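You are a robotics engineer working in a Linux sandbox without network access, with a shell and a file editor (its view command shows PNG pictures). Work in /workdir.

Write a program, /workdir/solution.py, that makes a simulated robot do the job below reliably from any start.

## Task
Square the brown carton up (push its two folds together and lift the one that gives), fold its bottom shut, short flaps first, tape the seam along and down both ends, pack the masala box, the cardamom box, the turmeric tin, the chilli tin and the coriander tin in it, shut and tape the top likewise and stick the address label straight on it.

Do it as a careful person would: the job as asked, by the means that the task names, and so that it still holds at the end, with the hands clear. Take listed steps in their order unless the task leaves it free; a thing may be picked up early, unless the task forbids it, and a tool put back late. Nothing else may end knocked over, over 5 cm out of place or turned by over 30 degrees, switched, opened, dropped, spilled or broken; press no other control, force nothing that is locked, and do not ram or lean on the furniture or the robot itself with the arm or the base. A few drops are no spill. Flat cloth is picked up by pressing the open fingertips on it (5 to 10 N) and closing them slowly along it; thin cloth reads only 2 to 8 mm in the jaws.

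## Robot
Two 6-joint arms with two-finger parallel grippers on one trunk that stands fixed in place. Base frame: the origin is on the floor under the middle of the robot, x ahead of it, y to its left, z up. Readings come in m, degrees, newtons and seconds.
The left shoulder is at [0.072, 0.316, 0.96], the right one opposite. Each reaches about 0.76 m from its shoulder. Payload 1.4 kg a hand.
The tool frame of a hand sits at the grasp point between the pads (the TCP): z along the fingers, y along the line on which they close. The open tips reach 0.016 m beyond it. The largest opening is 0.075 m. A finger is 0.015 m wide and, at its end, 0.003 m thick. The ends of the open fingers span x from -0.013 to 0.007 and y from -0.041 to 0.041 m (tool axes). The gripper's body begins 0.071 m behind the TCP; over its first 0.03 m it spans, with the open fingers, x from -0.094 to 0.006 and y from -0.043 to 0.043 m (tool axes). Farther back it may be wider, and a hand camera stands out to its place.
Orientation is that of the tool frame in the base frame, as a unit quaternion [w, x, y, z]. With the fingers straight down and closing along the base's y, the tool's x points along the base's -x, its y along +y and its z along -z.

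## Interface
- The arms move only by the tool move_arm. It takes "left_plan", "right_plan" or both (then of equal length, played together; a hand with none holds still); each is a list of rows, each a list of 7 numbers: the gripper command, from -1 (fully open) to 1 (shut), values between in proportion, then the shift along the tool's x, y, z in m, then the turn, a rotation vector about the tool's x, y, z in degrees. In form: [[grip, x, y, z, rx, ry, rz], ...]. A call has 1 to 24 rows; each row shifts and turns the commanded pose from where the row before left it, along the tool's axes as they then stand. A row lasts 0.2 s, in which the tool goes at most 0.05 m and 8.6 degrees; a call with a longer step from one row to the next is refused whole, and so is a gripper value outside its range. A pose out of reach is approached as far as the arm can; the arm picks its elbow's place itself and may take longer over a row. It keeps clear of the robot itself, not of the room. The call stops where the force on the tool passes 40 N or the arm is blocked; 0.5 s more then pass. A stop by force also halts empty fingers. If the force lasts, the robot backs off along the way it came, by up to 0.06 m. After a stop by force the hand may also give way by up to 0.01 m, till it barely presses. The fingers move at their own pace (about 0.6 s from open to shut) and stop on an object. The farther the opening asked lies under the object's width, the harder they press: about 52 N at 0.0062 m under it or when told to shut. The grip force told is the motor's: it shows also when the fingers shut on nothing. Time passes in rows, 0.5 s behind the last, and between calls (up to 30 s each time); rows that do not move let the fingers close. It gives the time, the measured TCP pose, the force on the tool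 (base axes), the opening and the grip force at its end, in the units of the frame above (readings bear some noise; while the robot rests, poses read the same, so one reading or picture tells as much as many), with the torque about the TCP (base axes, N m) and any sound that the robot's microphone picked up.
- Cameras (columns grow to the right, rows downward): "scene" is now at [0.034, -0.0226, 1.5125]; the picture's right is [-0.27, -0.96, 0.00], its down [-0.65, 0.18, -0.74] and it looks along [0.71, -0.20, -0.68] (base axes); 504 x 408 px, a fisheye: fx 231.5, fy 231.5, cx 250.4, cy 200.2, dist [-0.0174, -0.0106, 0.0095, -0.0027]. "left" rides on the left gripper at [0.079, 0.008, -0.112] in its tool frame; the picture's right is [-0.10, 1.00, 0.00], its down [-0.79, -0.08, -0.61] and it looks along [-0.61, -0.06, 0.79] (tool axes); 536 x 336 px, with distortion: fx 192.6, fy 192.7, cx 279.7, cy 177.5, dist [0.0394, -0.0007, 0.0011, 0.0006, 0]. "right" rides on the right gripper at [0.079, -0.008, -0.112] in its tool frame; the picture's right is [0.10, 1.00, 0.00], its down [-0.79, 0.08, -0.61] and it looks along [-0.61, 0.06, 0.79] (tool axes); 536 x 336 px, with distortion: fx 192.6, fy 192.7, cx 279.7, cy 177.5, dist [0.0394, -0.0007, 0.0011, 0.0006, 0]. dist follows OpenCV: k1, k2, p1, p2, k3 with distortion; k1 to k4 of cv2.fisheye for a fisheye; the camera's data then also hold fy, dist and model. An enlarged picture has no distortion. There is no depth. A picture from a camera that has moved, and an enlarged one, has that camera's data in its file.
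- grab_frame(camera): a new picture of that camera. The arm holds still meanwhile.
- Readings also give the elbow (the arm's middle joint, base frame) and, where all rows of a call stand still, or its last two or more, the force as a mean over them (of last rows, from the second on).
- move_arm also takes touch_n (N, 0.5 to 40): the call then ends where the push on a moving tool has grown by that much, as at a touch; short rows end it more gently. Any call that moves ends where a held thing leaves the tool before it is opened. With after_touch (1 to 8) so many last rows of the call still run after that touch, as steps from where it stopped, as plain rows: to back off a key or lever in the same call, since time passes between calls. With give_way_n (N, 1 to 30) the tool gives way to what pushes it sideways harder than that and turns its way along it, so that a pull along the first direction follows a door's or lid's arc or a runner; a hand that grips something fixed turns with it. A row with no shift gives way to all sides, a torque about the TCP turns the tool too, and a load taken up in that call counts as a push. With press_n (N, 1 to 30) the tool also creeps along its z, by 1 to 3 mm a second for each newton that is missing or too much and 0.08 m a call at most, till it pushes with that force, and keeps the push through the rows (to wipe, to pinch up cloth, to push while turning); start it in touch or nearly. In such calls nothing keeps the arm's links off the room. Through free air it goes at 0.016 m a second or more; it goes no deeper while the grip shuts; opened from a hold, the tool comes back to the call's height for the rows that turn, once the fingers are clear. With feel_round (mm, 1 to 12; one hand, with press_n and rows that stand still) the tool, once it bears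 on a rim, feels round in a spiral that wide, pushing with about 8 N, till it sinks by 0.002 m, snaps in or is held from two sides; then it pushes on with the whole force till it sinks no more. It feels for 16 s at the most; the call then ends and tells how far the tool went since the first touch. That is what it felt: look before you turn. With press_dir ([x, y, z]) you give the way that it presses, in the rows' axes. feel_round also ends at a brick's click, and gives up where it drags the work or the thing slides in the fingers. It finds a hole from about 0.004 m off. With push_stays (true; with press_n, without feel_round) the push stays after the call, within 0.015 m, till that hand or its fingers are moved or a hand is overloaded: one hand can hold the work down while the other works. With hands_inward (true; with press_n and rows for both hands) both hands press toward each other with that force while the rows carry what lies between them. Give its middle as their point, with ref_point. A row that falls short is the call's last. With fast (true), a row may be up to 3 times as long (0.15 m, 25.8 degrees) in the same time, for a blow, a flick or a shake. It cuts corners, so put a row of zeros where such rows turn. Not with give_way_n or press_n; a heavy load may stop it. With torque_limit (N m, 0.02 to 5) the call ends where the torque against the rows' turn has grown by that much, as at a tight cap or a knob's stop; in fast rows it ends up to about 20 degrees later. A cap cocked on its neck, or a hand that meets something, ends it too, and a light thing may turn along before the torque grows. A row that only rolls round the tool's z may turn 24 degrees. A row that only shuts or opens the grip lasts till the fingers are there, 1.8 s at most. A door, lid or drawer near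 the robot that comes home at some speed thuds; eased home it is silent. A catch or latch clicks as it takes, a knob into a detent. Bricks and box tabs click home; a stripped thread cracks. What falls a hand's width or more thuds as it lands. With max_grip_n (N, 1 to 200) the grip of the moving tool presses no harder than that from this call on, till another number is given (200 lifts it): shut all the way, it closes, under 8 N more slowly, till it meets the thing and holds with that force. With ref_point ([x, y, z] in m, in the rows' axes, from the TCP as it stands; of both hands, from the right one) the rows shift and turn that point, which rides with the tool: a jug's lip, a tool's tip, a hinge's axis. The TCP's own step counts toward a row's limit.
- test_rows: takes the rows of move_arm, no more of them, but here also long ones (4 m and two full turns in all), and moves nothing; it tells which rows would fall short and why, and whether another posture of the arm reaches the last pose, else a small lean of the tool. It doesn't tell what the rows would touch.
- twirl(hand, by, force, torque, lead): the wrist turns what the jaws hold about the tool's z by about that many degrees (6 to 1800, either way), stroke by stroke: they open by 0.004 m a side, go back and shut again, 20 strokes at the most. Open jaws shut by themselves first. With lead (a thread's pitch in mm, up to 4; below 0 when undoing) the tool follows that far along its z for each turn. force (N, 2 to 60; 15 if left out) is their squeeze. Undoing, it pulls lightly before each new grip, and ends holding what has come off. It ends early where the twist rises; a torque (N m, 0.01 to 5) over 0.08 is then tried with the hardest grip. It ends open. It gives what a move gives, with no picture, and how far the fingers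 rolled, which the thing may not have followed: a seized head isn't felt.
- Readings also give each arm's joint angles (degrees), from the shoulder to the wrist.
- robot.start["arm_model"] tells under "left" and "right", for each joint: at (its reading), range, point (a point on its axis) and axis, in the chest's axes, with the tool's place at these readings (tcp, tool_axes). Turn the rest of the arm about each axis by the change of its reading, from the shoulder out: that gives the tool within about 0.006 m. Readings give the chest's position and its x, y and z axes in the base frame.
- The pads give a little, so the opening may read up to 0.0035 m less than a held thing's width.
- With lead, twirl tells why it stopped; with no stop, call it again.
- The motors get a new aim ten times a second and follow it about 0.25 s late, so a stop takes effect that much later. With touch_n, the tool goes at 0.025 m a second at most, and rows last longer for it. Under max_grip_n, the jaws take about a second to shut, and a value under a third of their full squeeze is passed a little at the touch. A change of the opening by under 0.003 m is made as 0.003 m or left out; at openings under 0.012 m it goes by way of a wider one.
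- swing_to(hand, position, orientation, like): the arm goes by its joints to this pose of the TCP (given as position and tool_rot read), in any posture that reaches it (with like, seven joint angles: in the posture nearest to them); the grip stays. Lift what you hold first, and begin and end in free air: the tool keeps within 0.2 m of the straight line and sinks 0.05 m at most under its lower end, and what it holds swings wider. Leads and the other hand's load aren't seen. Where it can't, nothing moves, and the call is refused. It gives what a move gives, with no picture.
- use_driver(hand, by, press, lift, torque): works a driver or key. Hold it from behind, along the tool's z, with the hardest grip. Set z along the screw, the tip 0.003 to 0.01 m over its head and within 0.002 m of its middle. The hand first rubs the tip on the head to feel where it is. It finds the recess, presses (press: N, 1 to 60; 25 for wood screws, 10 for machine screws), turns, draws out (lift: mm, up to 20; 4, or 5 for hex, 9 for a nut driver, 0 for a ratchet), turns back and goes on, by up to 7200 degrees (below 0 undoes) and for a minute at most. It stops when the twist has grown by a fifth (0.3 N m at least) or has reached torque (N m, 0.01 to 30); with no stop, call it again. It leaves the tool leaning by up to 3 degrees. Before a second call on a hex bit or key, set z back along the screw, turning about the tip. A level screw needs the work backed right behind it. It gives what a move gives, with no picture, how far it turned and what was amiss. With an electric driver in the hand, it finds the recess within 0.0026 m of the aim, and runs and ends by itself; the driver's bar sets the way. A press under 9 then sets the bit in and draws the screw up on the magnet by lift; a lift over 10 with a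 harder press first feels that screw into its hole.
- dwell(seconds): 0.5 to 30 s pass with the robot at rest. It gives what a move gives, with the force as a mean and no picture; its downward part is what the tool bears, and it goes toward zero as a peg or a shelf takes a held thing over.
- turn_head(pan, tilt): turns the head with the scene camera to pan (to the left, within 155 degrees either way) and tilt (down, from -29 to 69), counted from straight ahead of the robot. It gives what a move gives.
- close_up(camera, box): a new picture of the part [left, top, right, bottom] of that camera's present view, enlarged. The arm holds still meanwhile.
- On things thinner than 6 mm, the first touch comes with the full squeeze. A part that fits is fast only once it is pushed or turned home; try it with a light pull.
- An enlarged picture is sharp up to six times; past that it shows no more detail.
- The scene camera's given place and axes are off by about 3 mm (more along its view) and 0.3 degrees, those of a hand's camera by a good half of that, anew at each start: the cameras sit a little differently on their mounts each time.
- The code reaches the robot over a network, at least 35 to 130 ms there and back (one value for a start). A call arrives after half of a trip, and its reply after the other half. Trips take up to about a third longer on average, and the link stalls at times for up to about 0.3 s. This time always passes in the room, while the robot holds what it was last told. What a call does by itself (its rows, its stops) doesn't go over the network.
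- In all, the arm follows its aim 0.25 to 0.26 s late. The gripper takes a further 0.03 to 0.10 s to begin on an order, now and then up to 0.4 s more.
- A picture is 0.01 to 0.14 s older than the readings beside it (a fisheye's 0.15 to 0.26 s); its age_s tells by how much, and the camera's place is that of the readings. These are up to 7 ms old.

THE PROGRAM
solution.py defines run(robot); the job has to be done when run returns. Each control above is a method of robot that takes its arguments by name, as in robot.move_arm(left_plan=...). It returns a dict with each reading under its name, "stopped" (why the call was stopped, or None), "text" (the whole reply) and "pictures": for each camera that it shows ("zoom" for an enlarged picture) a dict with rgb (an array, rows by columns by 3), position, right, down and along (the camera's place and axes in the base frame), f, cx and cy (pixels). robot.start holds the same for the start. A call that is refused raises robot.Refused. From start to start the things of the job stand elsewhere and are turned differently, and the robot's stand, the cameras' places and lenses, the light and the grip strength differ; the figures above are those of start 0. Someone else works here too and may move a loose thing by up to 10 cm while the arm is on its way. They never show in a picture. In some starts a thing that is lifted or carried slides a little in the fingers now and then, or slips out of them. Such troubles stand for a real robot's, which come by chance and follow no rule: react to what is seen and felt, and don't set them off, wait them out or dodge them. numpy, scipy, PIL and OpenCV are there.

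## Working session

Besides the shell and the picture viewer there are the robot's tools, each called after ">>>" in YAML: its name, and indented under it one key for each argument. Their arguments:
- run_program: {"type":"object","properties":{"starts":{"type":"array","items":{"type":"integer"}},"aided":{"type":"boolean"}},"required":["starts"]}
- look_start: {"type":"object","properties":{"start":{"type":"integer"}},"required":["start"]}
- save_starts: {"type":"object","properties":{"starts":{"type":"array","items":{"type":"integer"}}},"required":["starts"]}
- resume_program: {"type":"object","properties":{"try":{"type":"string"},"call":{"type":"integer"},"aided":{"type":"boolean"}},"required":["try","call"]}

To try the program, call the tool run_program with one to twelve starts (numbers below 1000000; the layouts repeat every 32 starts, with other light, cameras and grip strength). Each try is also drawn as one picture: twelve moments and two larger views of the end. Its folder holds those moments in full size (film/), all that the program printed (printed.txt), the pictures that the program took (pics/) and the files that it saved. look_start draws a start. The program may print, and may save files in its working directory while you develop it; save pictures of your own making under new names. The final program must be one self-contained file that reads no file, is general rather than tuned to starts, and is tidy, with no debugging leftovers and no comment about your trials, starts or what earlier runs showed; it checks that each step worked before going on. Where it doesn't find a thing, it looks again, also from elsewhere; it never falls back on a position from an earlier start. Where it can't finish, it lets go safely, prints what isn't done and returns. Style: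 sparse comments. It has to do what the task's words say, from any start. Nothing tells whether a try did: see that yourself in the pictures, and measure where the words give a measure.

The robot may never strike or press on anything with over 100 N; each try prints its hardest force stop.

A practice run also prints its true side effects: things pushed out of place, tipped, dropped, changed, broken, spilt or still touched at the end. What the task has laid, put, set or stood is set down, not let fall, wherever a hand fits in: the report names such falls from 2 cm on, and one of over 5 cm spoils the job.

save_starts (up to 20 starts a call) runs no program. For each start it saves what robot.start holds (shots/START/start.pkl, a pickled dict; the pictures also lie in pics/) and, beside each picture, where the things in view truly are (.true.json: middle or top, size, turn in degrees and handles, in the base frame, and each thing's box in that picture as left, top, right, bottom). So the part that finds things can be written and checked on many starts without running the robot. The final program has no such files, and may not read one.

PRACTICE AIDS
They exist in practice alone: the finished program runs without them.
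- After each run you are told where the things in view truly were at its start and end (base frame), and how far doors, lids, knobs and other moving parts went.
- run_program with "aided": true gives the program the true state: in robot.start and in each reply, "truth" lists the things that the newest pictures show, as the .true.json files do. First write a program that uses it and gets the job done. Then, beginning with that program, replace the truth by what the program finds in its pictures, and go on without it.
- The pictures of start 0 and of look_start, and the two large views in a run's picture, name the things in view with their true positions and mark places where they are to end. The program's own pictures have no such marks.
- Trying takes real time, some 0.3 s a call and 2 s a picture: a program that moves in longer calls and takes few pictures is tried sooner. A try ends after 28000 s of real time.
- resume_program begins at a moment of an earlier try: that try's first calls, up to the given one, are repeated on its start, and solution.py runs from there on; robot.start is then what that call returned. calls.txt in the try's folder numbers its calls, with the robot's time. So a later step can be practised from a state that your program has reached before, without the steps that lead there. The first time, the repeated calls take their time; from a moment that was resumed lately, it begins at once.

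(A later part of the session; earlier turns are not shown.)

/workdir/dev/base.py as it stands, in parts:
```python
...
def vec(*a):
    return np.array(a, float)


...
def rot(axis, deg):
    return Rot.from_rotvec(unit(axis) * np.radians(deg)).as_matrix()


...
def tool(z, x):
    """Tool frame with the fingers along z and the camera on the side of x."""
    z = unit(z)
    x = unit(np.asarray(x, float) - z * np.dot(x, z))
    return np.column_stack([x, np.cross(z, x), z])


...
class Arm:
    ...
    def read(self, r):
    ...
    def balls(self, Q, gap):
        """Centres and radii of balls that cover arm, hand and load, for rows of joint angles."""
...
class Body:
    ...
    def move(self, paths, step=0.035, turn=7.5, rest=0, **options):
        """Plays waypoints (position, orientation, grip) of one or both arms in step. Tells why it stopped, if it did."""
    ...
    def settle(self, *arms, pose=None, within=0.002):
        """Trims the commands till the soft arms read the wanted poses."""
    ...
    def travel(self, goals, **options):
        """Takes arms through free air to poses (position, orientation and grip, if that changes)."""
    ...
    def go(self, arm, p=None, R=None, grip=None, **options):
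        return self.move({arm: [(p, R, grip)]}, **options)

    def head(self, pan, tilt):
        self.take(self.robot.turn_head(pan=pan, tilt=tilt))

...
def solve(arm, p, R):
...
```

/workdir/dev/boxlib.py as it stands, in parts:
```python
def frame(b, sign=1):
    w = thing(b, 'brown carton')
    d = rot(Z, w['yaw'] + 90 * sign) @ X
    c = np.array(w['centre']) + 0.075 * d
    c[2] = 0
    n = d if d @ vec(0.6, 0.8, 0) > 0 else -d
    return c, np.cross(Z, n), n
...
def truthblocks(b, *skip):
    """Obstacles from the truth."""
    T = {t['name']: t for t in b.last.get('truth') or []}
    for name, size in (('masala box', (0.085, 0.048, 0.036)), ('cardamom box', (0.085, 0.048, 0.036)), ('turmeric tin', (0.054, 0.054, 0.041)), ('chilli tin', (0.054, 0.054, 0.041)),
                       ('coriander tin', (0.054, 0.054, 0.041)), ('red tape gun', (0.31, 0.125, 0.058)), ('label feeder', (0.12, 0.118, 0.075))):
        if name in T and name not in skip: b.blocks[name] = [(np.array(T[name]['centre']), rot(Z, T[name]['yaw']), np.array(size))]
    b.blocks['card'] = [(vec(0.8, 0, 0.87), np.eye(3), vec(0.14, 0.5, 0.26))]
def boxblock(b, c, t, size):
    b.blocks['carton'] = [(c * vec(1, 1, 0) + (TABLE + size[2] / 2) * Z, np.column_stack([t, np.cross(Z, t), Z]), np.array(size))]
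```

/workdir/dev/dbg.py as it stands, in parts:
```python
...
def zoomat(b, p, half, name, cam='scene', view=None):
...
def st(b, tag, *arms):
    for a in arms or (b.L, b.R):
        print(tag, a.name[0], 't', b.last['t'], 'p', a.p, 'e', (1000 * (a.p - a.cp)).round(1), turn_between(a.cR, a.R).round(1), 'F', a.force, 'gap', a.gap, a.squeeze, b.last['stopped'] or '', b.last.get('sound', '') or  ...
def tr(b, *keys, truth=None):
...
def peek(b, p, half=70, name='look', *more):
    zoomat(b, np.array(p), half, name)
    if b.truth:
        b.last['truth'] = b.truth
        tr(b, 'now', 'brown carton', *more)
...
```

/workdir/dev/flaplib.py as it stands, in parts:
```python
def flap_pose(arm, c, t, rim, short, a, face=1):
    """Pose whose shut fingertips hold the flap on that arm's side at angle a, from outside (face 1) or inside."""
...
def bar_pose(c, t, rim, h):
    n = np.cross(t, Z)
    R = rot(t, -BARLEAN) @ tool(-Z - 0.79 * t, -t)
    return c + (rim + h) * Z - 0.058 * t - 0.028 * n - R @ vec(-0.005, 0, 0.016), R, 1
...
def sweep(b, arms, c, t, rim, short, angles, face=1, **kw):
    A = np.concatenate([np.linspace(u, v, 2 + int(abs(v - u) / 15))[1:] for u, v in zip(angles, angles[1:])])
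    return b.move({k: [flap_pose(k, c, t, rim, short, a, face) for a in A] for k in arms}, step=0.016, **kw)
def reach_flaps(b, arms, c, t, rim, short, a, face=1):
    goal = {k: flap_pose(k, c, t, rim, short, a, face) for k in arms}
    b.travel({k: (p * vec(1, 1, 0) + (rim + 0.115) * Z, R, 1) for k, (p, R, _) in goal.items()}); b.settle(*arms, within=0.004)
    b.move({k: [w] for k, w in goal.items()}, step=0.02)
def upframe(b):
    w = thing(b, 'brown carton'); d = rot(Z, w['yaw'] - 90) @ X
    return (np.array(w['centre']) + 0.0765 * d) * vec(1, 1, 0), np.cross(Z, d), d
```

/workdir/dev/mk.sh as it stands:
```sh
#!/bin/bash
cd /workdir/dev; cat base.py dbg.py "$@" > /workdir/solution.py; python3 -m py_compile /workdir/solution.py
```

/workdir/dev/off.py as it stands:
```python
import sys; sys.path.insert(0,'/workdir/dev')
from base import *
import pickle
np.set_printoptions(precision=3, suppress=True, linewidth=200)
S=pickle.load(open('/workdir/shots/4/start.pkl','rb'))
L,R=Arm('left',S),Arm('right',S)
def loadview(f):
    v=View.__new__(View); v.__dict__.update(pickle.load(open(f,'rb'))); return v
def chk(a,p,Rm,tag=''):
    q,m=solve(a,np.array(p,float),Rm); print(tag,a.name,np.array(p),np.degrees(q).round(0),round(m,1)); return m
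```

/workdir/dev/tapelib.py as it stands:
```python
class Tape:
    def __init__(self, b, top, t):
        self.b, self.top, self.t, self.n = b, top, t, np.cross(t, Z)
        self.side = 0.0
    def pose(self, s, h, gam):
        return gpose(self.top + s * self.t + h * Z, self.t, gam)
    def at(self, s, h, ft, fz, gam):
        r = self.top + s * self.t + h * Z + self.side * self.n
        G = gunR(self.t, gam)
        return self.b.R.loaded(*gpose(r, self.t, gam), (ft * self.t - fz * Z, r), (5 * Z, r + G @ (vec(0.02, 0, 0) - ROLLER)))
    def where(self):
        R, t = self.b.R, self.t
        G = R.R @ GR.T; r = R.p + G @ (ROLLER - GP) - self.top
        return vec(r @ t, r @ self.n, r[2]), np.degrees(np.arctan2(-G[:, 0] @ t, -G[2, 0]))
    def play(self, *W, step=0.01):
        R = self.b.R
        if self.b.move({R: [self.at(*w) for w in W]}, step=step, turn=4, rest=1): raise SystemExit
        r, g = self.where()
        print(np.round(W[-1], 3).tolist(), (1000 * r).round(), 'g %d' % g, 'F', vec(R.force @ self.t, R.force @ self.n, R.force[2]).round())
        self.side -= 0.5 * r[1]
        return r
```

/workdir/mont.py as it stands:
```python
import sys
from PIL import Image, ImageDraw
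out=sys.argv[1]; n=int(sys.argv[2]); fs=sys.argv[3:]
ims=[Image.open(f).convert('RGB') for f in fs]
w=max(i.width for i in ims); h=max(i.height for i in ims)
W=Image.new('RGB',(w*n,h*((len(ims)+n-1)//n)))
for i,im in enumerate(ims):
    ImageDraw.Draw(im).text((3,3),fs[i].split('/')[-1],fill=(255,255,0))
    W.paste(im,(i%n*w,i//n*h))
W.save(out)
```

View /tmp/a.png

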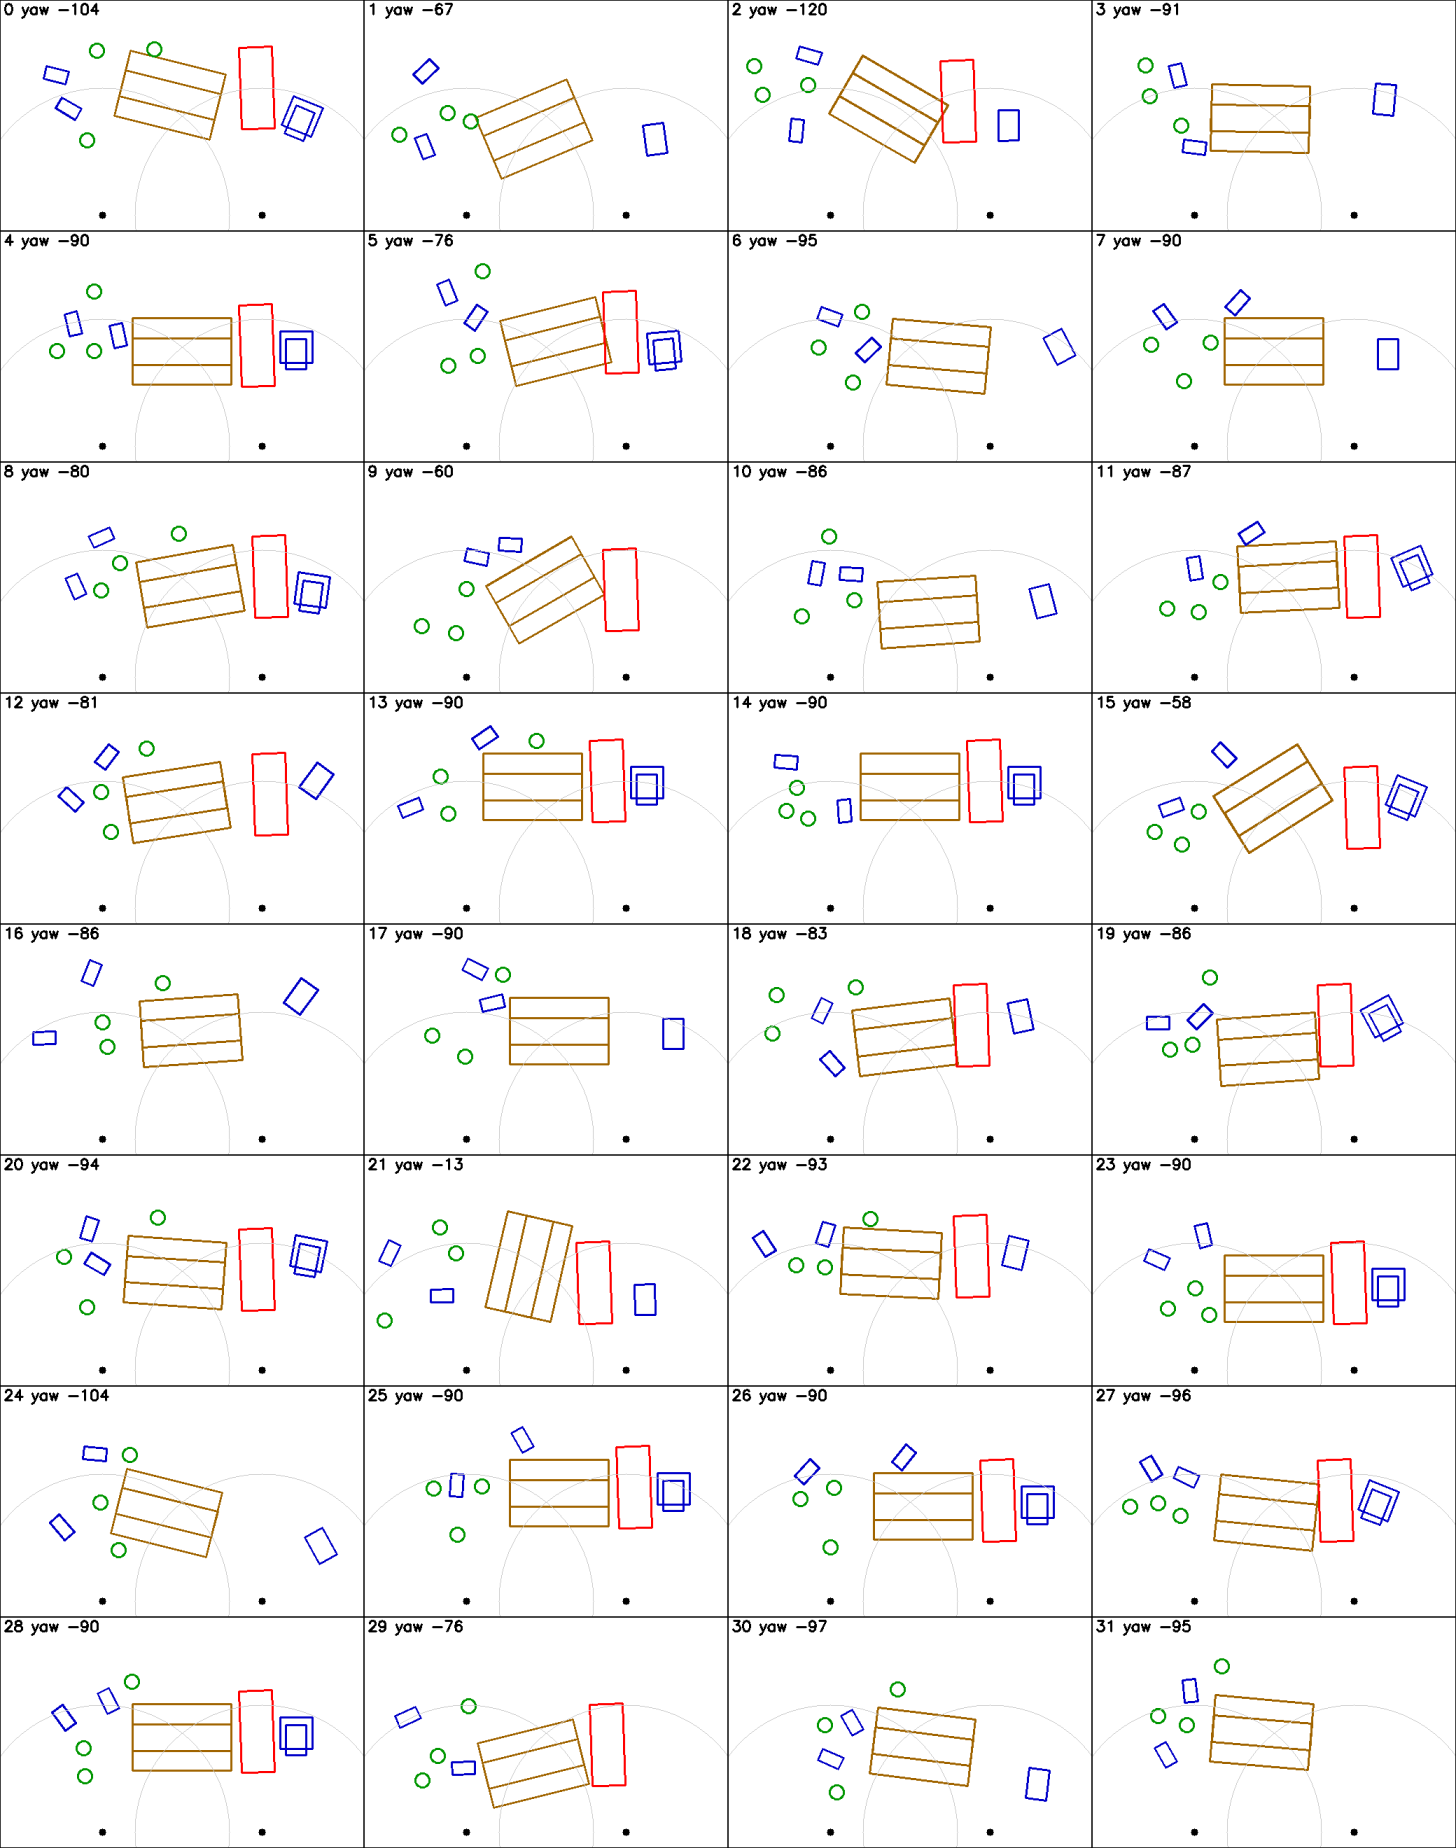

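```bash
cd /workdir/dev; cat > e25.py <<'EOF'
def run(robot):
    b = Body(robot); L, R = b.L, b.R
    P = vec(0.44, 0.02, 0.85); rim = 0.841
    b.head(-45, 50); v = b.frame('scene'); zoomat(b, vec(0.42, -0.43, 0.8), 30, 'feeder', view=v); b.head(0, 58)
    peek(b, P, 110); truthblocks(b); c, t, n = upframe(b); print(c, t); boxblock(b, c, t, (0.33, 0.26, 0.165))
    reach_flaps(b, (L, R), c, t, rim, 1, -55)
    sweep(b, (L, R), c, t, rim, 1, (-55, 125), rest=1); st(b, 'short'); tr(b, 'now', 'brown carton')
    sweep(b, (L, R), c, t, rim, 1, (125, 50)); tr(b, 'now', 'brown carton')
    b.move({k: [(k.cp * vec(1, 1, 0) + (rim + 0.11) * Z,)] for k in (L, R)})
    reach_flaps(b, (L,), c, t, rim, 0, -50)
    p, Rb, g = bar_pose(c, t, rim, 0.06)
    b.travel({R: (p + 0.05 * Z, Rb, g)}); b.go(R, p); b.settle(R); peek(b, P, 60, 'bar0')
    b.move({R: [bar_pose(c, t, rim, -0.002)]}, step=0.012, rest=1); st(b, 'bar', R); peek(b, P, 60, 'bar1')
    sweep(b, (L,), c, t, rim, 0, (-50, 36), rest=1); st(b, 'long'); peek(b, P, 60, 'bar2')
    b.go(R, R.cp + 0.12 * Z - 0.01 * n, step=0.02); peek(b, P, 60, 'bar3')
    sweep(b, (L,), c, t, rim, 0, (36, 70), rest=1); st(b, 'long'); tr(b, 'now', 'brown carton')
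    reach_flaps(b, (R,), c, t, rim, 0, -50)
    sweep(b, (R,), c, t, rim, 0, (-50, 70), rest=1); tr(b, 'now', 'brown carton')
    sweep(b, (L, R), c, t, rim, 0, (70, 97), rest=1); st(b, 'long'); peek(b, P, 60, 'shut')
    sweep(b, (L, R), c, t, rim, 0, (97, 30))
    b.move({k: [(k.cp * vec(1, 1, 0) + (rim + 0.11) * Z,)] for k in (L, R)}); peek(b, P, 60, 'free'); b.go(L)
EOF
./mk.sh boxlib.py gunlib.py tapelib.py flaplib.py e25.py
```

```text
(no output)
```

>>> resume_program:
  try: "049_start28"
  call: 286
  aided: true

```text
start 28: the program ran to its end; ended at 601 s after 39 calls; force stops 0; side effects: none; picture: runs/050_start28/film.png
truly, at the start (base frame, m): brown carton middle [0.415, 0.075, 0.742], turned -90.0 degrees; masala box middle [0.49, 0.444, 0.758], turned -144.0 degrees; brown carton inside top [0.37, 0.075, 0.818], turned -90.0 degrees; cardamom box middle [0.553, 0.277, 0.758], turned 27.0 degrees; turmeric tin middle [0.27, 0.364, 0.76], turned -55.0 degrees; chilli tin middle [0.374, 0.37, 0.76], turned 18.0 degrees; coriander tin middle [0.624, 0.187, 0.76], turned -115.0 degrees; address label middle [0.405, -0.43, 0.815], turned -90.0 degrees; label feeder middle [0.431, -0.43, 0.777], turned -90.0 degrees; red tape gun middle [0.438, -0.281, 0.769], turned 2.0 degrees; brown carton left bottom flap middle [0.33, 0.11, 0.748], turned to 0.0 degrees (shut 90.0, open 0.0); brown carton left wall middle [0.415, 0.11, 0.748], turned to 2.0 degrees (shut 90.0, open 0.0); brown carton front bottom flap middle [0.326, 0.075, 0.742], turned to 0.0 degrees (shut 90.0, open 0.0); brown carton left top flap middle [0.5, 0.11, 0.748], turned to 0.0 degrees (shut 90.0, open 0.0); brown carton right bottom flap middle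 [0.33, -0.11, 0.744], turned to -0.0 degrees (shut 90.0, open 0.0); brown carton front top flap middle [0.504, 0.075, 0.742], turned to 0.0 degrees (shut 90.0, open 0.0)
truly, at the end (base frame, m): brown carton middle [0.389, -0.081, 0.792], turned 154.0 degrees; masala box middle [0.451, -0.075, 0.765], turned 157.0 degrees; brown carton inside top [0.423, -0.012, 0.748], turned 154.0 degrees; cardamom box middle [0.478, -0.009, 0.765], turned -28.0 degrees; turmeric tin middle [0.33, 0.427, 0.76], turned -58.0 degrees; chilli tin middle [0.358, 0.053, 0.768], turned -19.0 degrees; coriander tin middle [0.624, 0.187, 0.76], turned -115.0 degrees; address label middle [0.405, -0.43, 0.815], turned -90.0 degrees; brown carton back top flap middle [0.45, 0.058, 0.881], turned to 3.5 degrees (shut 90.0, open 0.0); brown carton front top flap middle [0.382, -0.095, 0.878], turned to -24.5 degrees (shut 90.0, open 0.0); brown carton left top flap middle [0.488, -0.046, 0.855], turned to 66.0 degrees (shut 90.0, open 0.0); brown carton right top flap middle [0.354, 0.023, 0.841], turned to 87.2 degrees (shut 90.0, open 0.0); brown carton back wall middle [0.451, 0.06, 0.792], turned to 92.6 degrees (shut 90.0, open 0.0); brown carton left wall middle [0.52, -0.06, 0.792], turned to 87.4 degrees (shut 90.0, open 0.0); brown carton right wall middle [0.319, 0.039, 0.792], turned to 87.4 degrees (shut 90.0, open 0.0); brown carton front bottom flap middle [0.406, -0.047, 0.742], turned to 90.1 degrees (shut 90.0, open 0.0)
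truly, parts that move: brown carton left bottom flap turns from 90 (shut) to 0 (open) degrees: 0 at the start, 0 to 90 on the way, 89.9 at the end; brown carton left wall turns from 90 (shut) to 0 (open) degrees: 2 at the start, 2 to 87.4 on the way, 87.4 at the end; brown carton front bottom flap turns from 90 (shut) to 0 (open) degrees: 0 at the start, 0 to 90.2 on the way, 90.1 at the end; brown carton left top flap turns from 90 (shut) to 0 (open) degrees: 0 at the start, -87.6 to 128 on the way, 66 at the end; brown carton right bottom flap turns from 90 (shut) to 0 (open) degrees: -0 at the start, -0 to 89.9 on the way, 89.8 at the end; brown carton front top flap turns from 90 (shut) to 0 (open) degrees: 0 at the start, -53.1 to 0.7 on the way, -24.5 at the end; brown carton right top flap turns from 90 (shut) to 0 (open) degrees: 1.3 at the start, -62.5 to 116.1 on the way, 87.2 at the end; brown carton back top flap turns from 90 (shut) to 0 (open) degrees: 0.9 at the start, -62.7 to 28.1 on the way, 3.5 at the end
; rtf=-30; rw=87
[0.4519 0.0385 0.    ] [-0.8829  0.4695  0.    ]
   [t=549.0] right hand out of reach, approached as far as the arm can: row 11 (row 11: the arm can't take that pose from this posture; short by 0.041 m and 7.0 degrees)
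short l t 555.9 p [0.4007 0.0653 0.8338] e [ 8.2 -4.8  5.4] [-0.2 -2.5 -1.3] F [ 1.1 -0.4  3.7] gap 0.0 19.1  
short r t 555.9 p [ 0.5016 -0.0068  0.8343] e [6.2 2.2 5.9] [ 0.8 -2.3 -1.5] F [-5.  -2.7  3.3] gap 0.0 45.1  
   truth: brown carton [0.416, -0.028, 0.792] yaw 152.0 tilt 90; bw=93; ftf=-24; lbf=90; ltf=128; lw=87; rbf=90; rtf=116; rw=87
   truth: brown carton [0.416, -0.028, 0.792] yaw 152.0 tilt 90; btf=-29; bw=93; ftf=-24; lbf=90; ltf=66; lw=87; rtf=60; rw=87
   truth: bbf=90; brown carton [0.416, -0.028, 0.792] yaw 152.0 tilt 90; btf=-29; bw=93; ftf=-24; lbf=90; ltf=66; lw=87; rtf=60
bar r t 574.4 p [ 0.487  -0.0158  0.8625] e [ 3.  -4.   7.9] [-1.1  2.1 -0.4] F [-2.9 -4.3  4.6] gap 0.0 44.6  
   truth: brown carton [0.41, -0.026, 0.792] yaw 150.0 tilt 90; btf=-29; bw=93; fbf=90; ftf=-24; lbf=90; ltf=90; lw=87; rtf=90
long l t 577.4 p [0.4708 0.0984 0.8987] e [-0.6  8.6 -3.5] [-0.5  0.7  2. ] F [2.4 5.1 1.5] gap 0.0 19.1  
long r t 577.4 p [ 0.487  -0.0159  0.8623] e [ 3.  -4.1  7.7] [-1.1  2.1 -0.4] F [-0.4 -3.7  4.9] gap 0.0 44.8  
   truth: brown carton [0.41, -0.026, 0.792] yaw 150.0 tilt 90; btf=28; bw=93; fbf=90; ftf=-24; lbf=90; ltf=90; lw=87; rtf=90
   truth: bbf=90; brown carton [0.401, -0.046, 0.792] yaw 151.0 tilt 90; btf=7; bw=93; ftf=-24; ltf=66; lw=87; rtf=88; rw=87
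long l t 581.1 p [0.4568 0.073  0.8793] e [-4.1  3.1  1.1] [1.  0.9 1.5] F [0.1 0.2 2.7] gap 0.0 18.8  
long r t 581.1 p [ 0.4802 -0.0239  0.9737] e [ 0.8 -3.3 -0.9] [-0.7  1.3 -0.2] F [ 0.2  0.3 -2.4] gap 0.0 44.9  
   truth: bbf=90; brown carton [0.39, -0.072, 0.792] yaw 153.0 tilt 90; btf=6; bw=93; ftf=-24; ltf=66; lw=87; rbf=90; rtf=87; rw=87
   truth: bbf=90; brown carton [0.39, -0.073, 0.792] yaw 153.0 tilt 90; btf=4; bw=93; fbf=90; ftf=-24; ltf=66; lw=87; rtf=87; rw=87
long l t 596.9 p [0.4528 0.0668 0.8555] e [-5.4  2.   3. ] [1.5 0.8 1. ] F [-0.7  2.9  7.5] gap 0.0 18.9  
long r t 596.9 p [0.432  0.0181 0.8594] e [-6.1  2.7  5.6] [-0.3  1.4  0.8] F [-1.3 -1.   3.4] gap 0.0 44.6  
   truth: bbf=90; brown carton [0.389, -0.081, 0.792] yaw 154.0 tilt 90; btf=4; bw=93; fbf=90; ftf=-24; ltf=69; lw=87; rtf=87
   truth: brown carton [0.389, -0.081, 0.792] yaw 154.0 tilt 90; btf=4; bw=93; fbf=90; ftf=-24; ltf=66; lw=87; rtf=87; rw=87
```

```bash
cd /workdir; ls runs/050_start28; python3 mont.py /tmp/m.png 3 runs/050_start28/p0[134567]*.png
```

```text
calls.txt
film
film.png
p01_feeder.pkl
p01_feeder.png
p02_look.pkl
p02_look.png
p03_bar0.pkl
p03_bar0.png
p04_bar1.pkl
p04_bar1.png
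p05_bar2.pkl
p05_bar2.png
p06_bar3.pkl
p06_bar3.png
p07_shut.pkl
p07_shut.png
p08_free.pkl
p08_free.png
pics
printed.txt
solution.py
state.pkl
```

View /tmp/m.png

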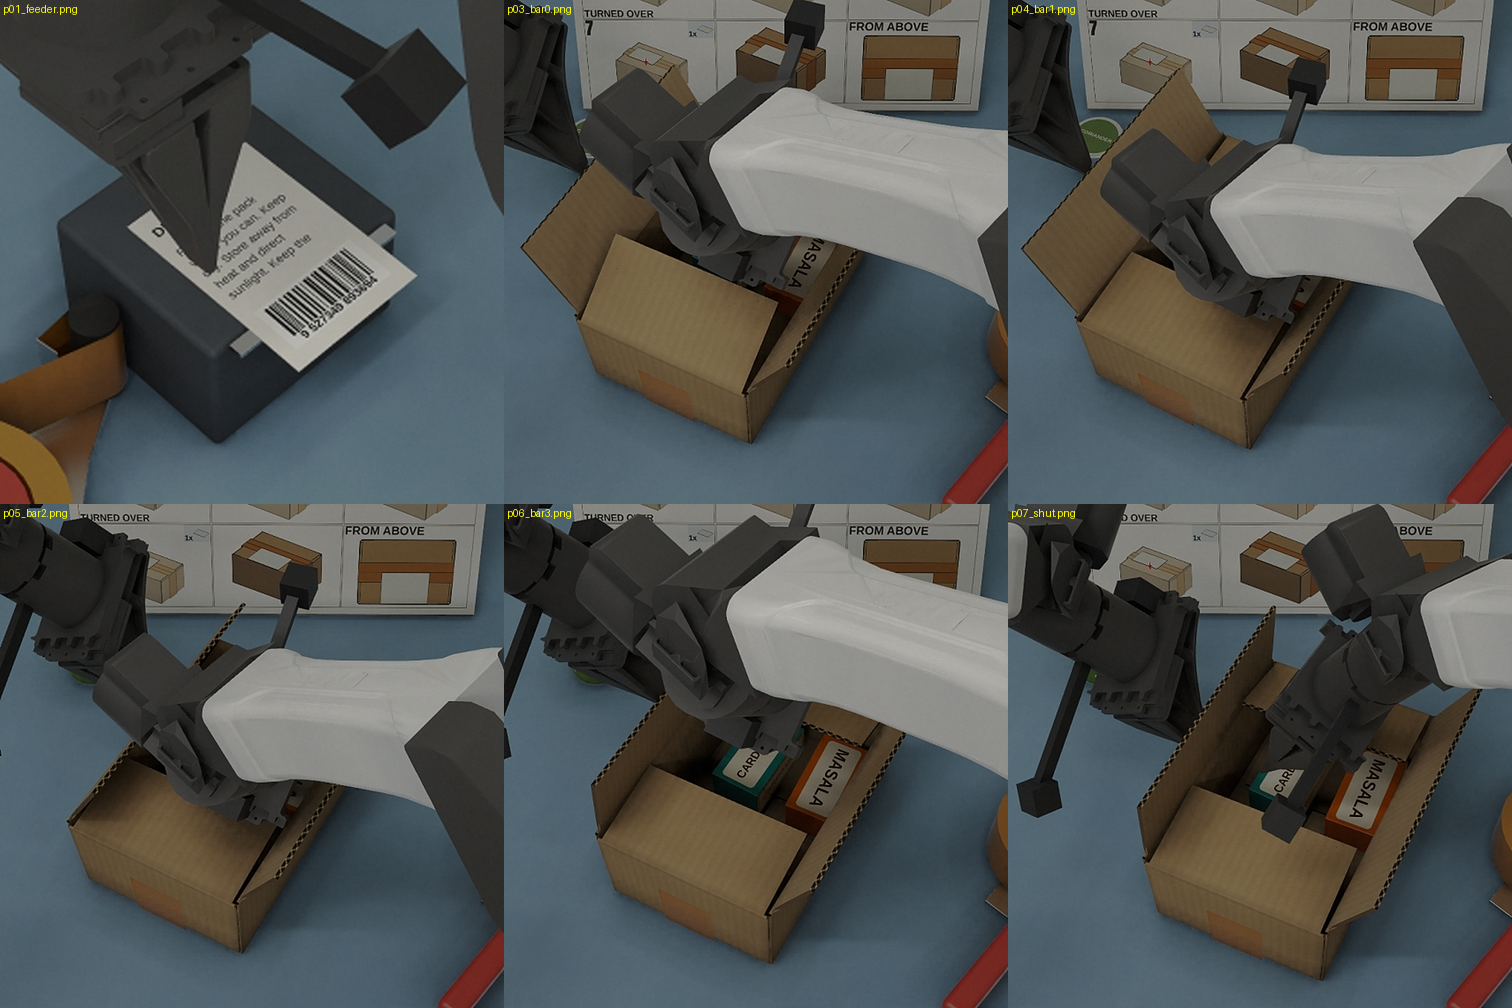

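```bash
cd /workdir/dev; grep -n "" ../runs/050_start28/calls.txt | sed -n '286,312p' | tr '\n' ';'; cat > e25.py <<'EOF'
def run(robot):
    b = Body(robot); L, R = b.L, b.R
    P = vec(0.44, 0.02, 0.85); rim = 0.841
    peek(b, P, 110); truthblocks(b); c, t, n = upframe(b); print(c, t); boxblock(b, c, t, (0.33, 0.26, 0.165))
    reach_flaps(b, (L, R), c, t, rim, 1, -55)
    sweep(b, (L, R), c, t, rim, 1, (-55, 125), rest=1); st(b, 'short'); tr(b, 'now', 'brown carton')
    sweep(b, (L, R), c, t, rim, 1, (125, 50)); tr(b, 'now', 'brown carton')
    b.move({k: [(k.cp * vec(1, 1, 0) + (rim + 0.11) * Z,)] for k in (L, R)})
    reach_flaps(b, (L,), c, t, rim, 0, -50)
    global BARLEAN
    BARLEAN = 7
    cb = c - 0.004 * n
    p, Rb, g = bar_pose(cb, t, rim, 0.06)
    b.travel({R: (p + 0.05 * Z, Rb, g)}); b.go(R, p); b.settle(R)
    b.move({R: [bar_pose(cb, t, rim, -0.004)]}, step=0.012, rest=1); st(b, 'bar', R); tr(b, 'now', 'brown carton')
    for a0, a in ((-50, 36), (36, 50), (50, 62), (62, 72)):
        sweep(b, (L,), c, t, rim, 0, (a0, a), rest=1); st(b, 'long'); tr(b, 'now', 'brown carton')
    peek(b, P, 60, 'bar2')
    p0 = R.cp
    for h, a in ((0.015, 72), (0.03, 76), (0.05, 82), (0.08, 90), (0.12, 92)):
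        b.move({R: [(p0 + h * Z,)], L: [flap_pose(L, c, t, rim, 0, a)]}, step=0.02); st(b, 'lift', L); tr(b, 'now', 'brown carton')
    peek(b, P, 60, 'bar3')
    reach_flaps(b, (R,), c, t, rim, 0, -50)
    sweep(b, (R,), c, t, rim, 0, (-50, 70), rest=1); tr(b, 'now', 'brown carton')
    sweep(b, (L, R), c, t, rim, 0, (90, 97), rest=1); st(b, 'long'); peek(b, P, 60, 'shut')
    sweep(b, (L, R), c, t, rim, 0, (97, 30))
    b.move({k: [(k.cp * vec(1, 1, 0) + (rim + 0.11) * Z,)] for k in (L, R)}); peek(b, P, 60, 'free'); b.go(L)
EOF
./mk.sh boxlib.py gunlib.py tapelib.py flaplib.py e25.py
```

```text
286:286 539.5 s move_arm;287:287 541.1 s turn_head;288:288 541.2 s grab_frame;289:289 541.3 s close_up;290:290 543.0 s turn_head;291:291 543.1 s grab_frame;292:292 543.1 s close_up;293:293 546.2 s move_arm;294:294 549.0 s move_arm;295:295 550.0 s move_arm;296:296 551.7 s move_arm;297:297 555.9 s move_arm;298:298 557.7 s move_arm;299:299 558.7 s move_arm;300:300 561.6 s move_arm;301:301 562.6 s move_arm;302:302 564.2 s move_arm;303:303 569.4 s move_arm;304:304 570.3 s move_arm;305:305 571.3 s move_arm;306:306 572.3 s move_arm;307:307 572.3 s close_up;308:308 574.4 s move_arm;309:309 574.5 s close_up;310:310 577.4 s move_arm;311:311 577.5 s close_up;312:312 579.5 s move_arm;
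```

>>> resume_program:
  try: "049_start28"
  call: 286
  aided: true

```text
start 28: the program ran to its end; ended at 602 s after 41 calls; force stops 0; side effects: none; picture: runs/051_start28/film.png
truly, at the start (base frame, m): brown carton middle [0.415, 0.075, 0.742], turned -90.0 degrees; masala box middle [0.49, 0.444, 0.758], turned -144.0 degrees; brown carton inside top [0.37, 0.075, 0.818], turned -90.0 degrees; cardamom box middle [0.553, 0.277, 0.758], turned 27.0 degrees; turmeric tin middle [0.27, 0.364, 0.76], turned -55.0 degrees; chilli tin middle [0.374, 0.37, 0.76], turned 18.0 degrees; coriander tin middle [0.624, 0.187, 0.76], turned -115.0 degrees; address label middle [0.405, -0.43, 0.815], turned -90.0 degrees; label feeder middle [0.431, -0.43, 0.777], turned -90.0 degrees; red tape gun middle [0.438, -0.281, 0.769], turned 2.0 degrees; brown carton left bottom flap middle [0.33, 0.11, 0.748], turned to 0.0 degrees (shut 90.0, open 0.0); brown carton left wall middle [0.415, 0.11, 0.748], turned to 2.0 degrees (shut 90.0, open 0.0); brown carton front bottom flap middle [0.326, 0.075, 0.742], turned to 0.0 degrees (shut 90.0, open 0.0); brown carton left top flap middle [0.5, 0.11, 0.748], turned to 0.0 degrees (shut 90.0, open 0.0); brown carton right bottom flap middle [0.33, -0.11, 0.744], turned to -0.0 degrees (shut 90.0, open 0.0); brown carton front top flap middle [0.504, 0.075, 0.742], turned to 0.0 degrees (shut 90.0, open 0.0)
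truly, at the end (base frame, m): brown carton middle [0.4, -0.046, 0.792], turned 146.0 degrees; masala box middle [0.463, -0.049, 0.765], turned 150.0 degrees; brown carton inside top [0.443, 0.018, 0.748], turned 146.0 degrees; cardamom box middle [0.497, 0.012, 0.765], turned -35.0 degrees; turmeric tin middle [0.33, 0.427, 0.76], turned -58.0 degrees; chilli tin middle [0.385, 0.089, 0.768], turned -26.0 degrees; coriander tin middle [0.624, 0.187, 0.76], turned -115.0 degrees; address label middle [0.405, -0.43, 0.815], turned -90.0 degrees; brown carton front top flap middle [0.416, -0.023, 0.869], turned to 46.4 degrees (shut 90.0, open 0.0); brown carton back top flap middle [0.464, 0.062, 0.869], turned to 47.3 degrees (shut 90.0, open 0.0); brown carton left top flap middle [0.501, -0.022, 0.84], turned to 88.6 degrees (shut 90.0, open 0.0); brown carton right top flap middle [0.379, 0.062, 0.84], turned to 88.6 degrees (shut 90.0, open 0.0); brown carton back wall middle [0.48, 0.086, 0.792], turned to 92.6 degrees (shut 90.0, open 0.0); brown carton left wall middle [0.533, -0.042, 0.792], turned to 87.4 degrees (shut 90.0, open 0.0); brown carton right wall middle [0.347, 0.082, 0.792], turned to 87.4 degrees (shut 90.0, open 0.0); brown carton front bottom flap middle [0.421, -0.014, 0.742], turned to 90.1 degrees (shut 90.0, open 0.0)
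truly, parts that move: brown carton left bottom flap turns from 90 (shut) to 0 (open) degrees: 0 at the start, 0 to 89.9 on the way, 89.9 at the end; brown carton left wall turns from 90 (shut) to 0 (open) degrees: 2 at the start, 2 to 87.4 on the way, 87.4 at the end; brown carton front bottom flap turns from 90 (shut) to 0 (open) degrees: 0 at the start, 0 to 90.1 on the way, 90.1 at the end; brown carton left top flap turns from 90 (shut) to 0 (open) degrees: 0 at the start, -45 to 129.4 on the way, 88.6 at the end; brown carton right bottom flap turns from 90 (shut) to 0 (open) degrees: -0 at the start, -0 to 89.9 on the way, 89.8 at the end; brown carton front top flap turns from 90 (shut) to 0 (open) degrees: 0 at the start, -26.8 to 90.3 on the way, 46.4 at the end; brown carton right top flap turns from 90 (shut) to 0 (open) degrees: -29.5 at the start, -29.5 to 115.8 on the way, 88.6 at the end; brown carton back top flap turns from 90 (shut) to 0 (open) degrees: -29.3 at the start, -29.3 to 86.4 on the way, 47.3 at the end
m and 1.0 degrees)
long l t 577.8 p [0.4642 0.0889 0.8901] e [0. 0. 0.] [0. 0. 0.] F [4.9 5.3 4.4] gap 0.0 19.0  
long r t 577.8 p [ 0.4853 -0.0199  0.8618] e [ 3.4 -4.1  9.3] [-0.6  2.7  0.2] F [-1.2 -2.8  4.1] gap 0.0 44.6  
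   truth: brown carton [0.407, -0.03, 0.792] yaw 151.0 tilt 90; btf=41; bw=93; fbf=90; ftf=-24; lbf=90; ltf=91; lw=87; rtf=90
   truth: brown carton [0.407, -0.03, 0.792] yaw 151.0 tilt 90; btf=41; bw=93; fbf=90; ftf=-24; lbf=90; ltf=91; lw=87; rtf=90
   [t=579.0] the right forearm leant on something, up to 11 N: 
lift l t 579.0 p [0.4595 0.0704 0.8813] e [-1.   1.2  4.9] [ 0.8 -0.3  0.4] F [ 4.7 13.1 10.2] gap 0.0 18.7  
   truth: brown carton [0.402, -0.039, 0.792] yaw 149.0 tilt 90; btf=56; bw=93; fbf=90; ftf=-24; lbf=90; ltf=90; lw=87; rtf=89
   [t=579.7] the right forearm leant on something, up to 10 N: 
lift l t 579.7 p [0.4612 0.0615 0.881 ] e [ 1.4 -6.3  8.2] [ 1.4 -1.4  0.2] F [0.  6.2 8.6] gap 0.0 18.9  
   truth: bbf=90; brown carton [0.401, -0.049, 0.792] yaw 148.0 tilt 90; btf=55; bw=93; ftf=-24; lbf=90; ltf=86; lw=87; rtf=89
lift l t 580.5 p [0.4595 0.0579 0.8765] e [ 0.5 -8.4  9.4] [ 1.9 -1.5  0.2] F [ 1.   4.1 10.6] gap 0.0 18.7  
   truth: bbf=90; brown carton [0.4, -0.051, 0.792] yaw 148.0 tilt 90; btf=62; bw=93; ftf=-24; ltf=86; lw=87; rtf=89; rw=87
lift l t 581.5 p [0.4582 0.0551 0.8704] e [ -0.1 -10.   11. ] [ 2.5 -1.4 -0. ] F [-0.3  3.5  8. ] gap 0.0 18.8  
   truth: bbf=90; brown carton [0.4, -0.051, 0.792] yaw 148.0 tilt 90; btf=72; bw=93; ftf=-24; ltf=88; lw=87; rtf=89; rw=87
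lift l t 582.5 p [0.4579 0.0545 0.8681] e [ -0.3 -10.4  10.6] [ 2.7 -1.4 -0.1] F [-2.5  3.3  8.4] gap 0.0 18.8  
   truth: bbf=90; brown carton [0.4, -0.051, 0.792] yaw 148.0 tilt 90; btf=75; bw=93; ftf=-24; ltf=88; rbf=90; rtf=89; rw=87
   truth: bbf=90; brown carton [0.4, -0.051, 0.792] yaw 148.0 tilt 90; btf=75; bw=93; ftf=-24; ltf=88; rbf=90; rtf=89; rw=87
   truth: bbf=90; brown carton [0.4, -0.046, 0.792] yaw 146.0 tilt 90; btf=81; bw=93; fbf=90; ftf=79; ltf=89; lw=87; rtf=90
long l t 598.4 p [0.4597 0.0569 0.8612] e [ 1.5 -7.9  8.7] [ 1.6 -1.4 -0.1] F [1.  3.6 7.9] gap 0.0 19.0  
long r t 598.4 p [0.4305 0.0093 0.8622] e [-7.6 -6.1  8.4] [1.5 1.7 0.7] F [ -6.4 -16.3  25.6] gap 0.0 44.3  
   truth: bbf=90; brown carton [0.4, -0.046, 0.792] yaw 146.0 tilt 90; btf=86; bw=93; fbf=90; ftf=90; ltf=90; lw=87; rtf=90
   truth: brown carton [0.4, -0.046, 0.792] yaw 146.0 tilt 90; btf=47; bw=93; fbf=90; ftf=46; ltf=89; lw=87; rtf=89; rw=87
```

```bash
cd /workdir; head -22 runs/051_start28/printed.txt; python3 mont.py /tmp/m.png 2 runs/051_start28/p0[2345]*.png
```

```text
restored from /workdir/runs/049_start28/state.pkl 0.0005 539.5
   truth: brown carton [0.416, -0.029, 0.792] yaw 152.0 tilt 90; btf=-29; bw=93; ftf=-24; rbf=90; rtf=-30; rw=87
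[0.4519 0.0385 0.    ] [-0.8829  0.4695  0.    ]
   [t=545.6] right hand out of reach, approached as far as the arm can: row 11 (row 11: the arm can't take that pose from this posture; short by 0.041 m and 7.0 degrees)
short l t 554.5 p [0.399  0.0636 0.8334] e [ 6.5 -6.5  5. ] [-0.2 -2.1 -1. ] F [ 0.5 -0.1  3.1] gap 0.0 19.2  
short r t 554.5 p [ 0.5006 -0.0073  0.8334] e [5.2 1.7 5. ] [ 0.7 -1.5 -1. ] F [-2.8 -3.2  3.4] gap 0.0 44.6  
   truth: brown carton [0.414, -0.027, 0.792] yaw 152.0 tilt 90; bw=93; ftf=-24; lbf=90; ltf=129; lw=87; rbf=90; rtf=116; rw=87
   truth: brown carton [0.414, -0.027, 0.792] yaw 152.0 tilt 90; btf=-29; bw=93; ftf=-24; lbf=90; ltf=67; lw=87; rtf=60; rw=87
bar r t 572.5 p [ 0.4868 -0.0174  0.8644] e [ 4.9 -1.6 11.9] [0.2 2.6 0.7] F [ 0.2 -0.3  8.7] gap 0.0 44.4  
   truth: brown carton [0.409, -0.025, 0.792] yaw 150.0 tilt 90; btf=-29; bw=93; fbf=90; ftf=-27; lbf=90; ltf=85; lw=87; rtf=88
long l t 575.2 p [0.4683 0.0969 0.8955] e [-3.1  7.1 -6.7] [-0.1  1.5  1.4] F [5.3 4.6 2.7] gap 0.0 19.4  
long r t 575.2 p [ 0.4853 -0.0199  0.8619] e [ 3.4 -4.1  9.4] [-0.6  2.7  0.2] F [-1.2 -2.7  5. ] gap 0.0 44.2  
   truth: brown carton [0.407, -0.03, 0.792] yaw 151.0 tilt 90; btf=27; bw=93; fbf=90; ftf=-24; lbf=90; ltf=91; lw=87; rtf=90
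long l t 576.2 p [0.4642 0.089  0.8901] e [-2.1  8.9 -3.9] [0.1 1.3 1.3] F [5.6 4.9 3.8] gap 0.0 18.3  
long r t 576.2 p [ 0.4853 -0.0199  0.8618] e [ 3.4 -4.1  9.3] [-0.6  2.7  0.2] F [-0.8 -1.9  5.3] gap 0.0 44.4  
   truth: brown carton [0.407, -0.03, 0.792] yaw 151.0 tilt 90; btf=41; bw=93; fbf=90; ftf=-24; lbf=90; ltf=91; lw=87; rtf=90
   [t=577.0] left hand out of reach, approached as far as the arm can: row 1 (row 1: the arm would meet the other arm; short by 0.013 m and 0.0 degrees)
long l t 577.0 p [0.4642 0.0889 0.8901] e [0. 0. 0.] [0. 0. 0.] F [5.  5.6 4.5] gap 0.0 19.3  
long r t 577.0 p [ 0.4853 -0.0199  0.8618] e [ 3.4 -4.1  9.3] [-0.6  2.7  0.2] F [-0.8 -2.2  5.1] gap 0.0 44.3  
   truth: brown carton [0.407, -0.03, 0.792] yaw 151.0 tilt 90; btf=41; bw=93; fbf=90; ftf=-24; lbf=90; ltf=91; lw=87; rtf=90
   [t=577.8] left hand out of reach, approached as far as the arm can: row 1 (row 1: the arm would meet the other arm; short by 0.012 m and 1.0 degrees)
long l t 577.8 p [0.4642 0.0889 0.8901] e [0. 0. 0.] [0. 0. 0.] F [4.9 5.3 4.4] gap 0.0 19.0  
```

View /tmp/m.png

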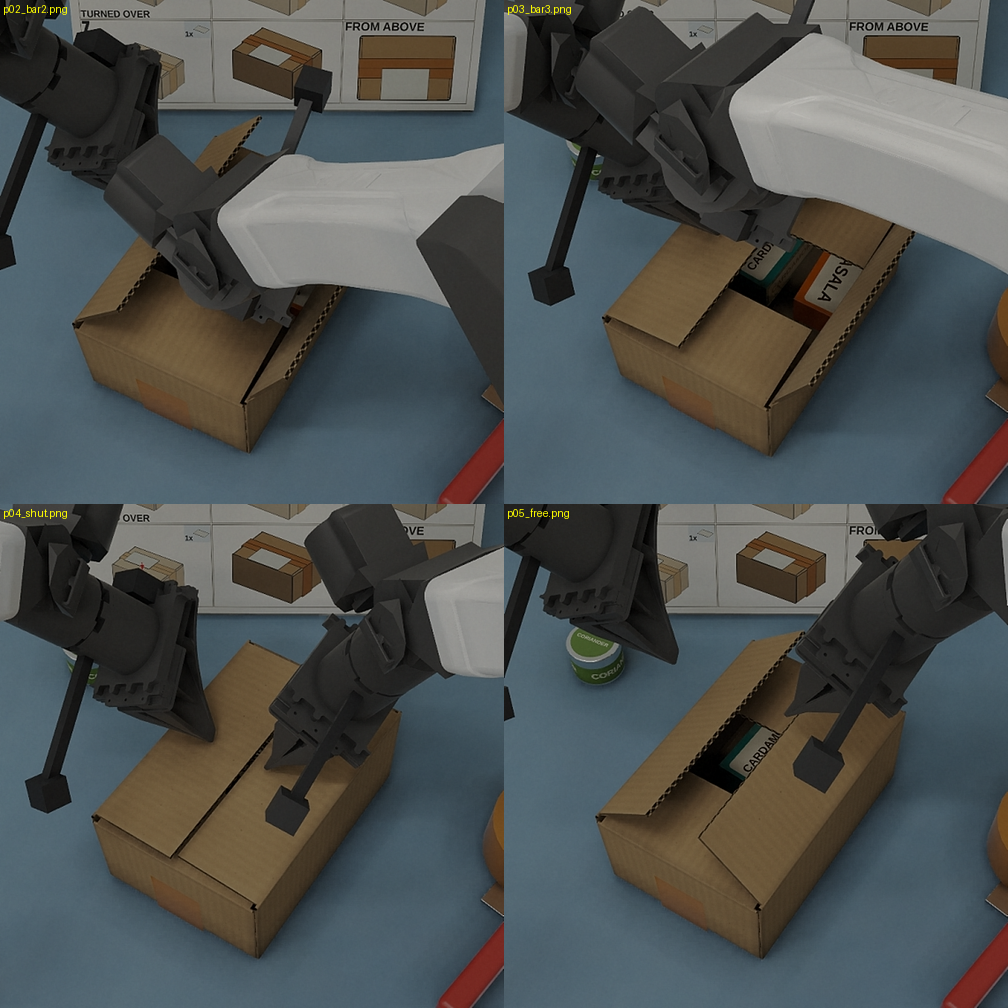

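```bash
cd /workdir/dev; cat > t11.py <<'EOF'
from off import *
exec(open('flaplib.py').read())
c=vec(0.452,0.0385,0); t=rot(Z,152)@X; n=np.cross(t,Z); rim=0.841
BARLEAN=7
def clear(pl,pr):
    ql,ml=solve(L,*pl[:2]); qr,mr=solve(R,*pr[:2])
    a,ra=L.balls(ql,0); b,rb=R.balls(qr,0)
    D=np.linalg.norm(a[0][:,None]-b[0][None],axis=2)-ra[:,None]-rb
    i,j=np.unravel_index(D.argmin(),D.shape)
    return round(D.min(),3),i,j,len(ra),round(ml),round(mr)
pr=bar_pose(c-0.004*n,t,rim,-0.004)
for a in (36,50,62,72): print(a,clear(flap_pose(L,c,t,rim,0,a),pr))
def fp(a,kd,kt,s,xdir):
    d=-n; hinge=c+rim*Z-d*0.075+s*t
    Rm=tool(-Z+kd*d-kt*t,xdir)
    sn,k=np.sin(np.radians(a)),np.cos(np.radians(a))
    tip=hinge+0.056*(sn*d+k*Z)+0.006*(sn*Z-k*d)
    return tip-0.016*Rm[:,2],Rm
for rim in (0.841,0.917):
  pr=bar_pose(c-0.004*n,t,rim,-0.004)
  for kd,kt,s,xd in ((0.6,.55,0,t),(1.0,.55,0,t),(1.0,.7,0,t),(0.9,.6,-0.03,t),(0.9,.7,-0.03,t+0.5*n),(1.2,.8,-0.02,t)):
    print(rim,kd,kt,s,[clear(fp(a,kd,kt,s,xd),pr) for a in (-50,62,90)])
EOF
python3 t11.py
```

```text
36 (np.float64(0.041), np.int64(4), np.int64(76), 110, 48, 12)
50 (np.float64(0.033), np.int64(10), np.int64(76), 110, 51, 12)
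62 (np.float64(0.027), np.int64(10), np.int64(71), 110, 54, 12)
72 (np.float64(0.024), np.int64(18), np.int64(71), 110, 56, 12)
0.841 0.6 0.55 0 [(np.float64(0.116), np.int64(4), np.int64(71), 110, 41, 12), (np.float64(0.027), np.int64(10), np.int64(71), 110, 54, 12), (np.float64(0.021), np.int64(28), np.int64(71), 110, 56, 12)]
0.841 1.0 0.55 0 [(np.float64(0.117), np.int64(0), np.int64(71), 110, 25, 12), (np.float64(0.032), np.int64(4), np.int64(71), 110, 41, 12), (np.float64(0.033), np.int64(0), np.int64(36), 110, 42, 12)]
0.841 1.0 0.7 0 [(np.float64(0.116), np.int64(0), np.int64(71), 110, 38, 12), (np.float64(0.031), np.int64(4), np.int64(71), 110, 42, 12), (np.float64(0.032), np.int64(18), np.int64(71), 110, 42, 12)]
0.841 0.9 0.6 -0.03 [(np.float64(0.124), np.int64(0), np.int64(76), 110, 29, 12), (np.float64(0.04), np.int64(18), np.int64(81), 110, 45, 12), (np.float64(0.038), np.int64(40), np.int64(81), 110, 45, 12)]
0.841 0.9 0.7 -0.03 [(np.float64(0.125), np.int64(4), np.int64(76), 110, 40, 12), (np.float64(0.038), np.int64(18), np.int64(81), 110, 46, 12), (np.float64(0.033), np.int64(40), np.int64(76), 110, 46, 12)]
0.841 1.2 0.8 -0.02 [(np.float64(0.121), np.int64(0), np.int64(76), 110, 34, 12), (np.float64(0.039), np.int64(10), np.int64(76), 110, 37, 12), (np.float64(0.037), np.int64(0), np.int64(34), 110, 37, 12)]
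0.917 0.6 0.55 0 [(np.float64(0.116), np.int64(4), np.int64(71), 110, 25, 12), (np.float64(0.027), np.int64(10), np.int64(71), 110, 38, 12), (np.float64(0.021), np.int64(28), np.int64(71), 110, 45, 12)]
0.917 1.0 0.55 0 [(np.float64(0.117), np.int64(0), np.int64(71), 110, 7, 12), (np.float64(0.032), np.int64(4), np.int64(71), 110, 31, 12), (np.float64(0.033), np.int64(0), np.int64(36), 110, 38, 12)]
0.917 1.0 0.7 0 [(np.float64(0.116), np.int64(0), np.int64(71), 110, 22, 12), (np.float64(0.031), np.int64(4), np.int64(71), 110, 42, 12), (np.float64(0.032), np.int64(18), np.int64(71), 110, 42, 12)]
0.917 0.9 0.6 -0.03 [(np.float64(0.124), np.int64(0), np.int64(76), 110, 9, 12), (np.float64(0.04), np.int64(18), np.int64(81), 110, 33, 12), (np.float64(0.038), np.int64(40), np.int64(81), 110, 40, 12)]
0.917 0.9 0.7 -0.03 [(np.float64(0.125), np.int64(4), np.int64(76), 110, 24, 12), (np.float64(0.038), np.int64(18), np.int64(81), 110, 42, 12), (np.float64(0.033), np.int64(40), np.int64(76), 110, 46, 12)]
0.917 1.2 0.8 -0.02 [(np.float64(0.121), np.int64(0), np.int64(76), 110, 20, 12), (np.float64(0.039), np.int64(10), np.int64(76), 110, 37, 12), (np.float64(0.037), np.int64(0), np.int64(34), 110, 37, 12)]
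```

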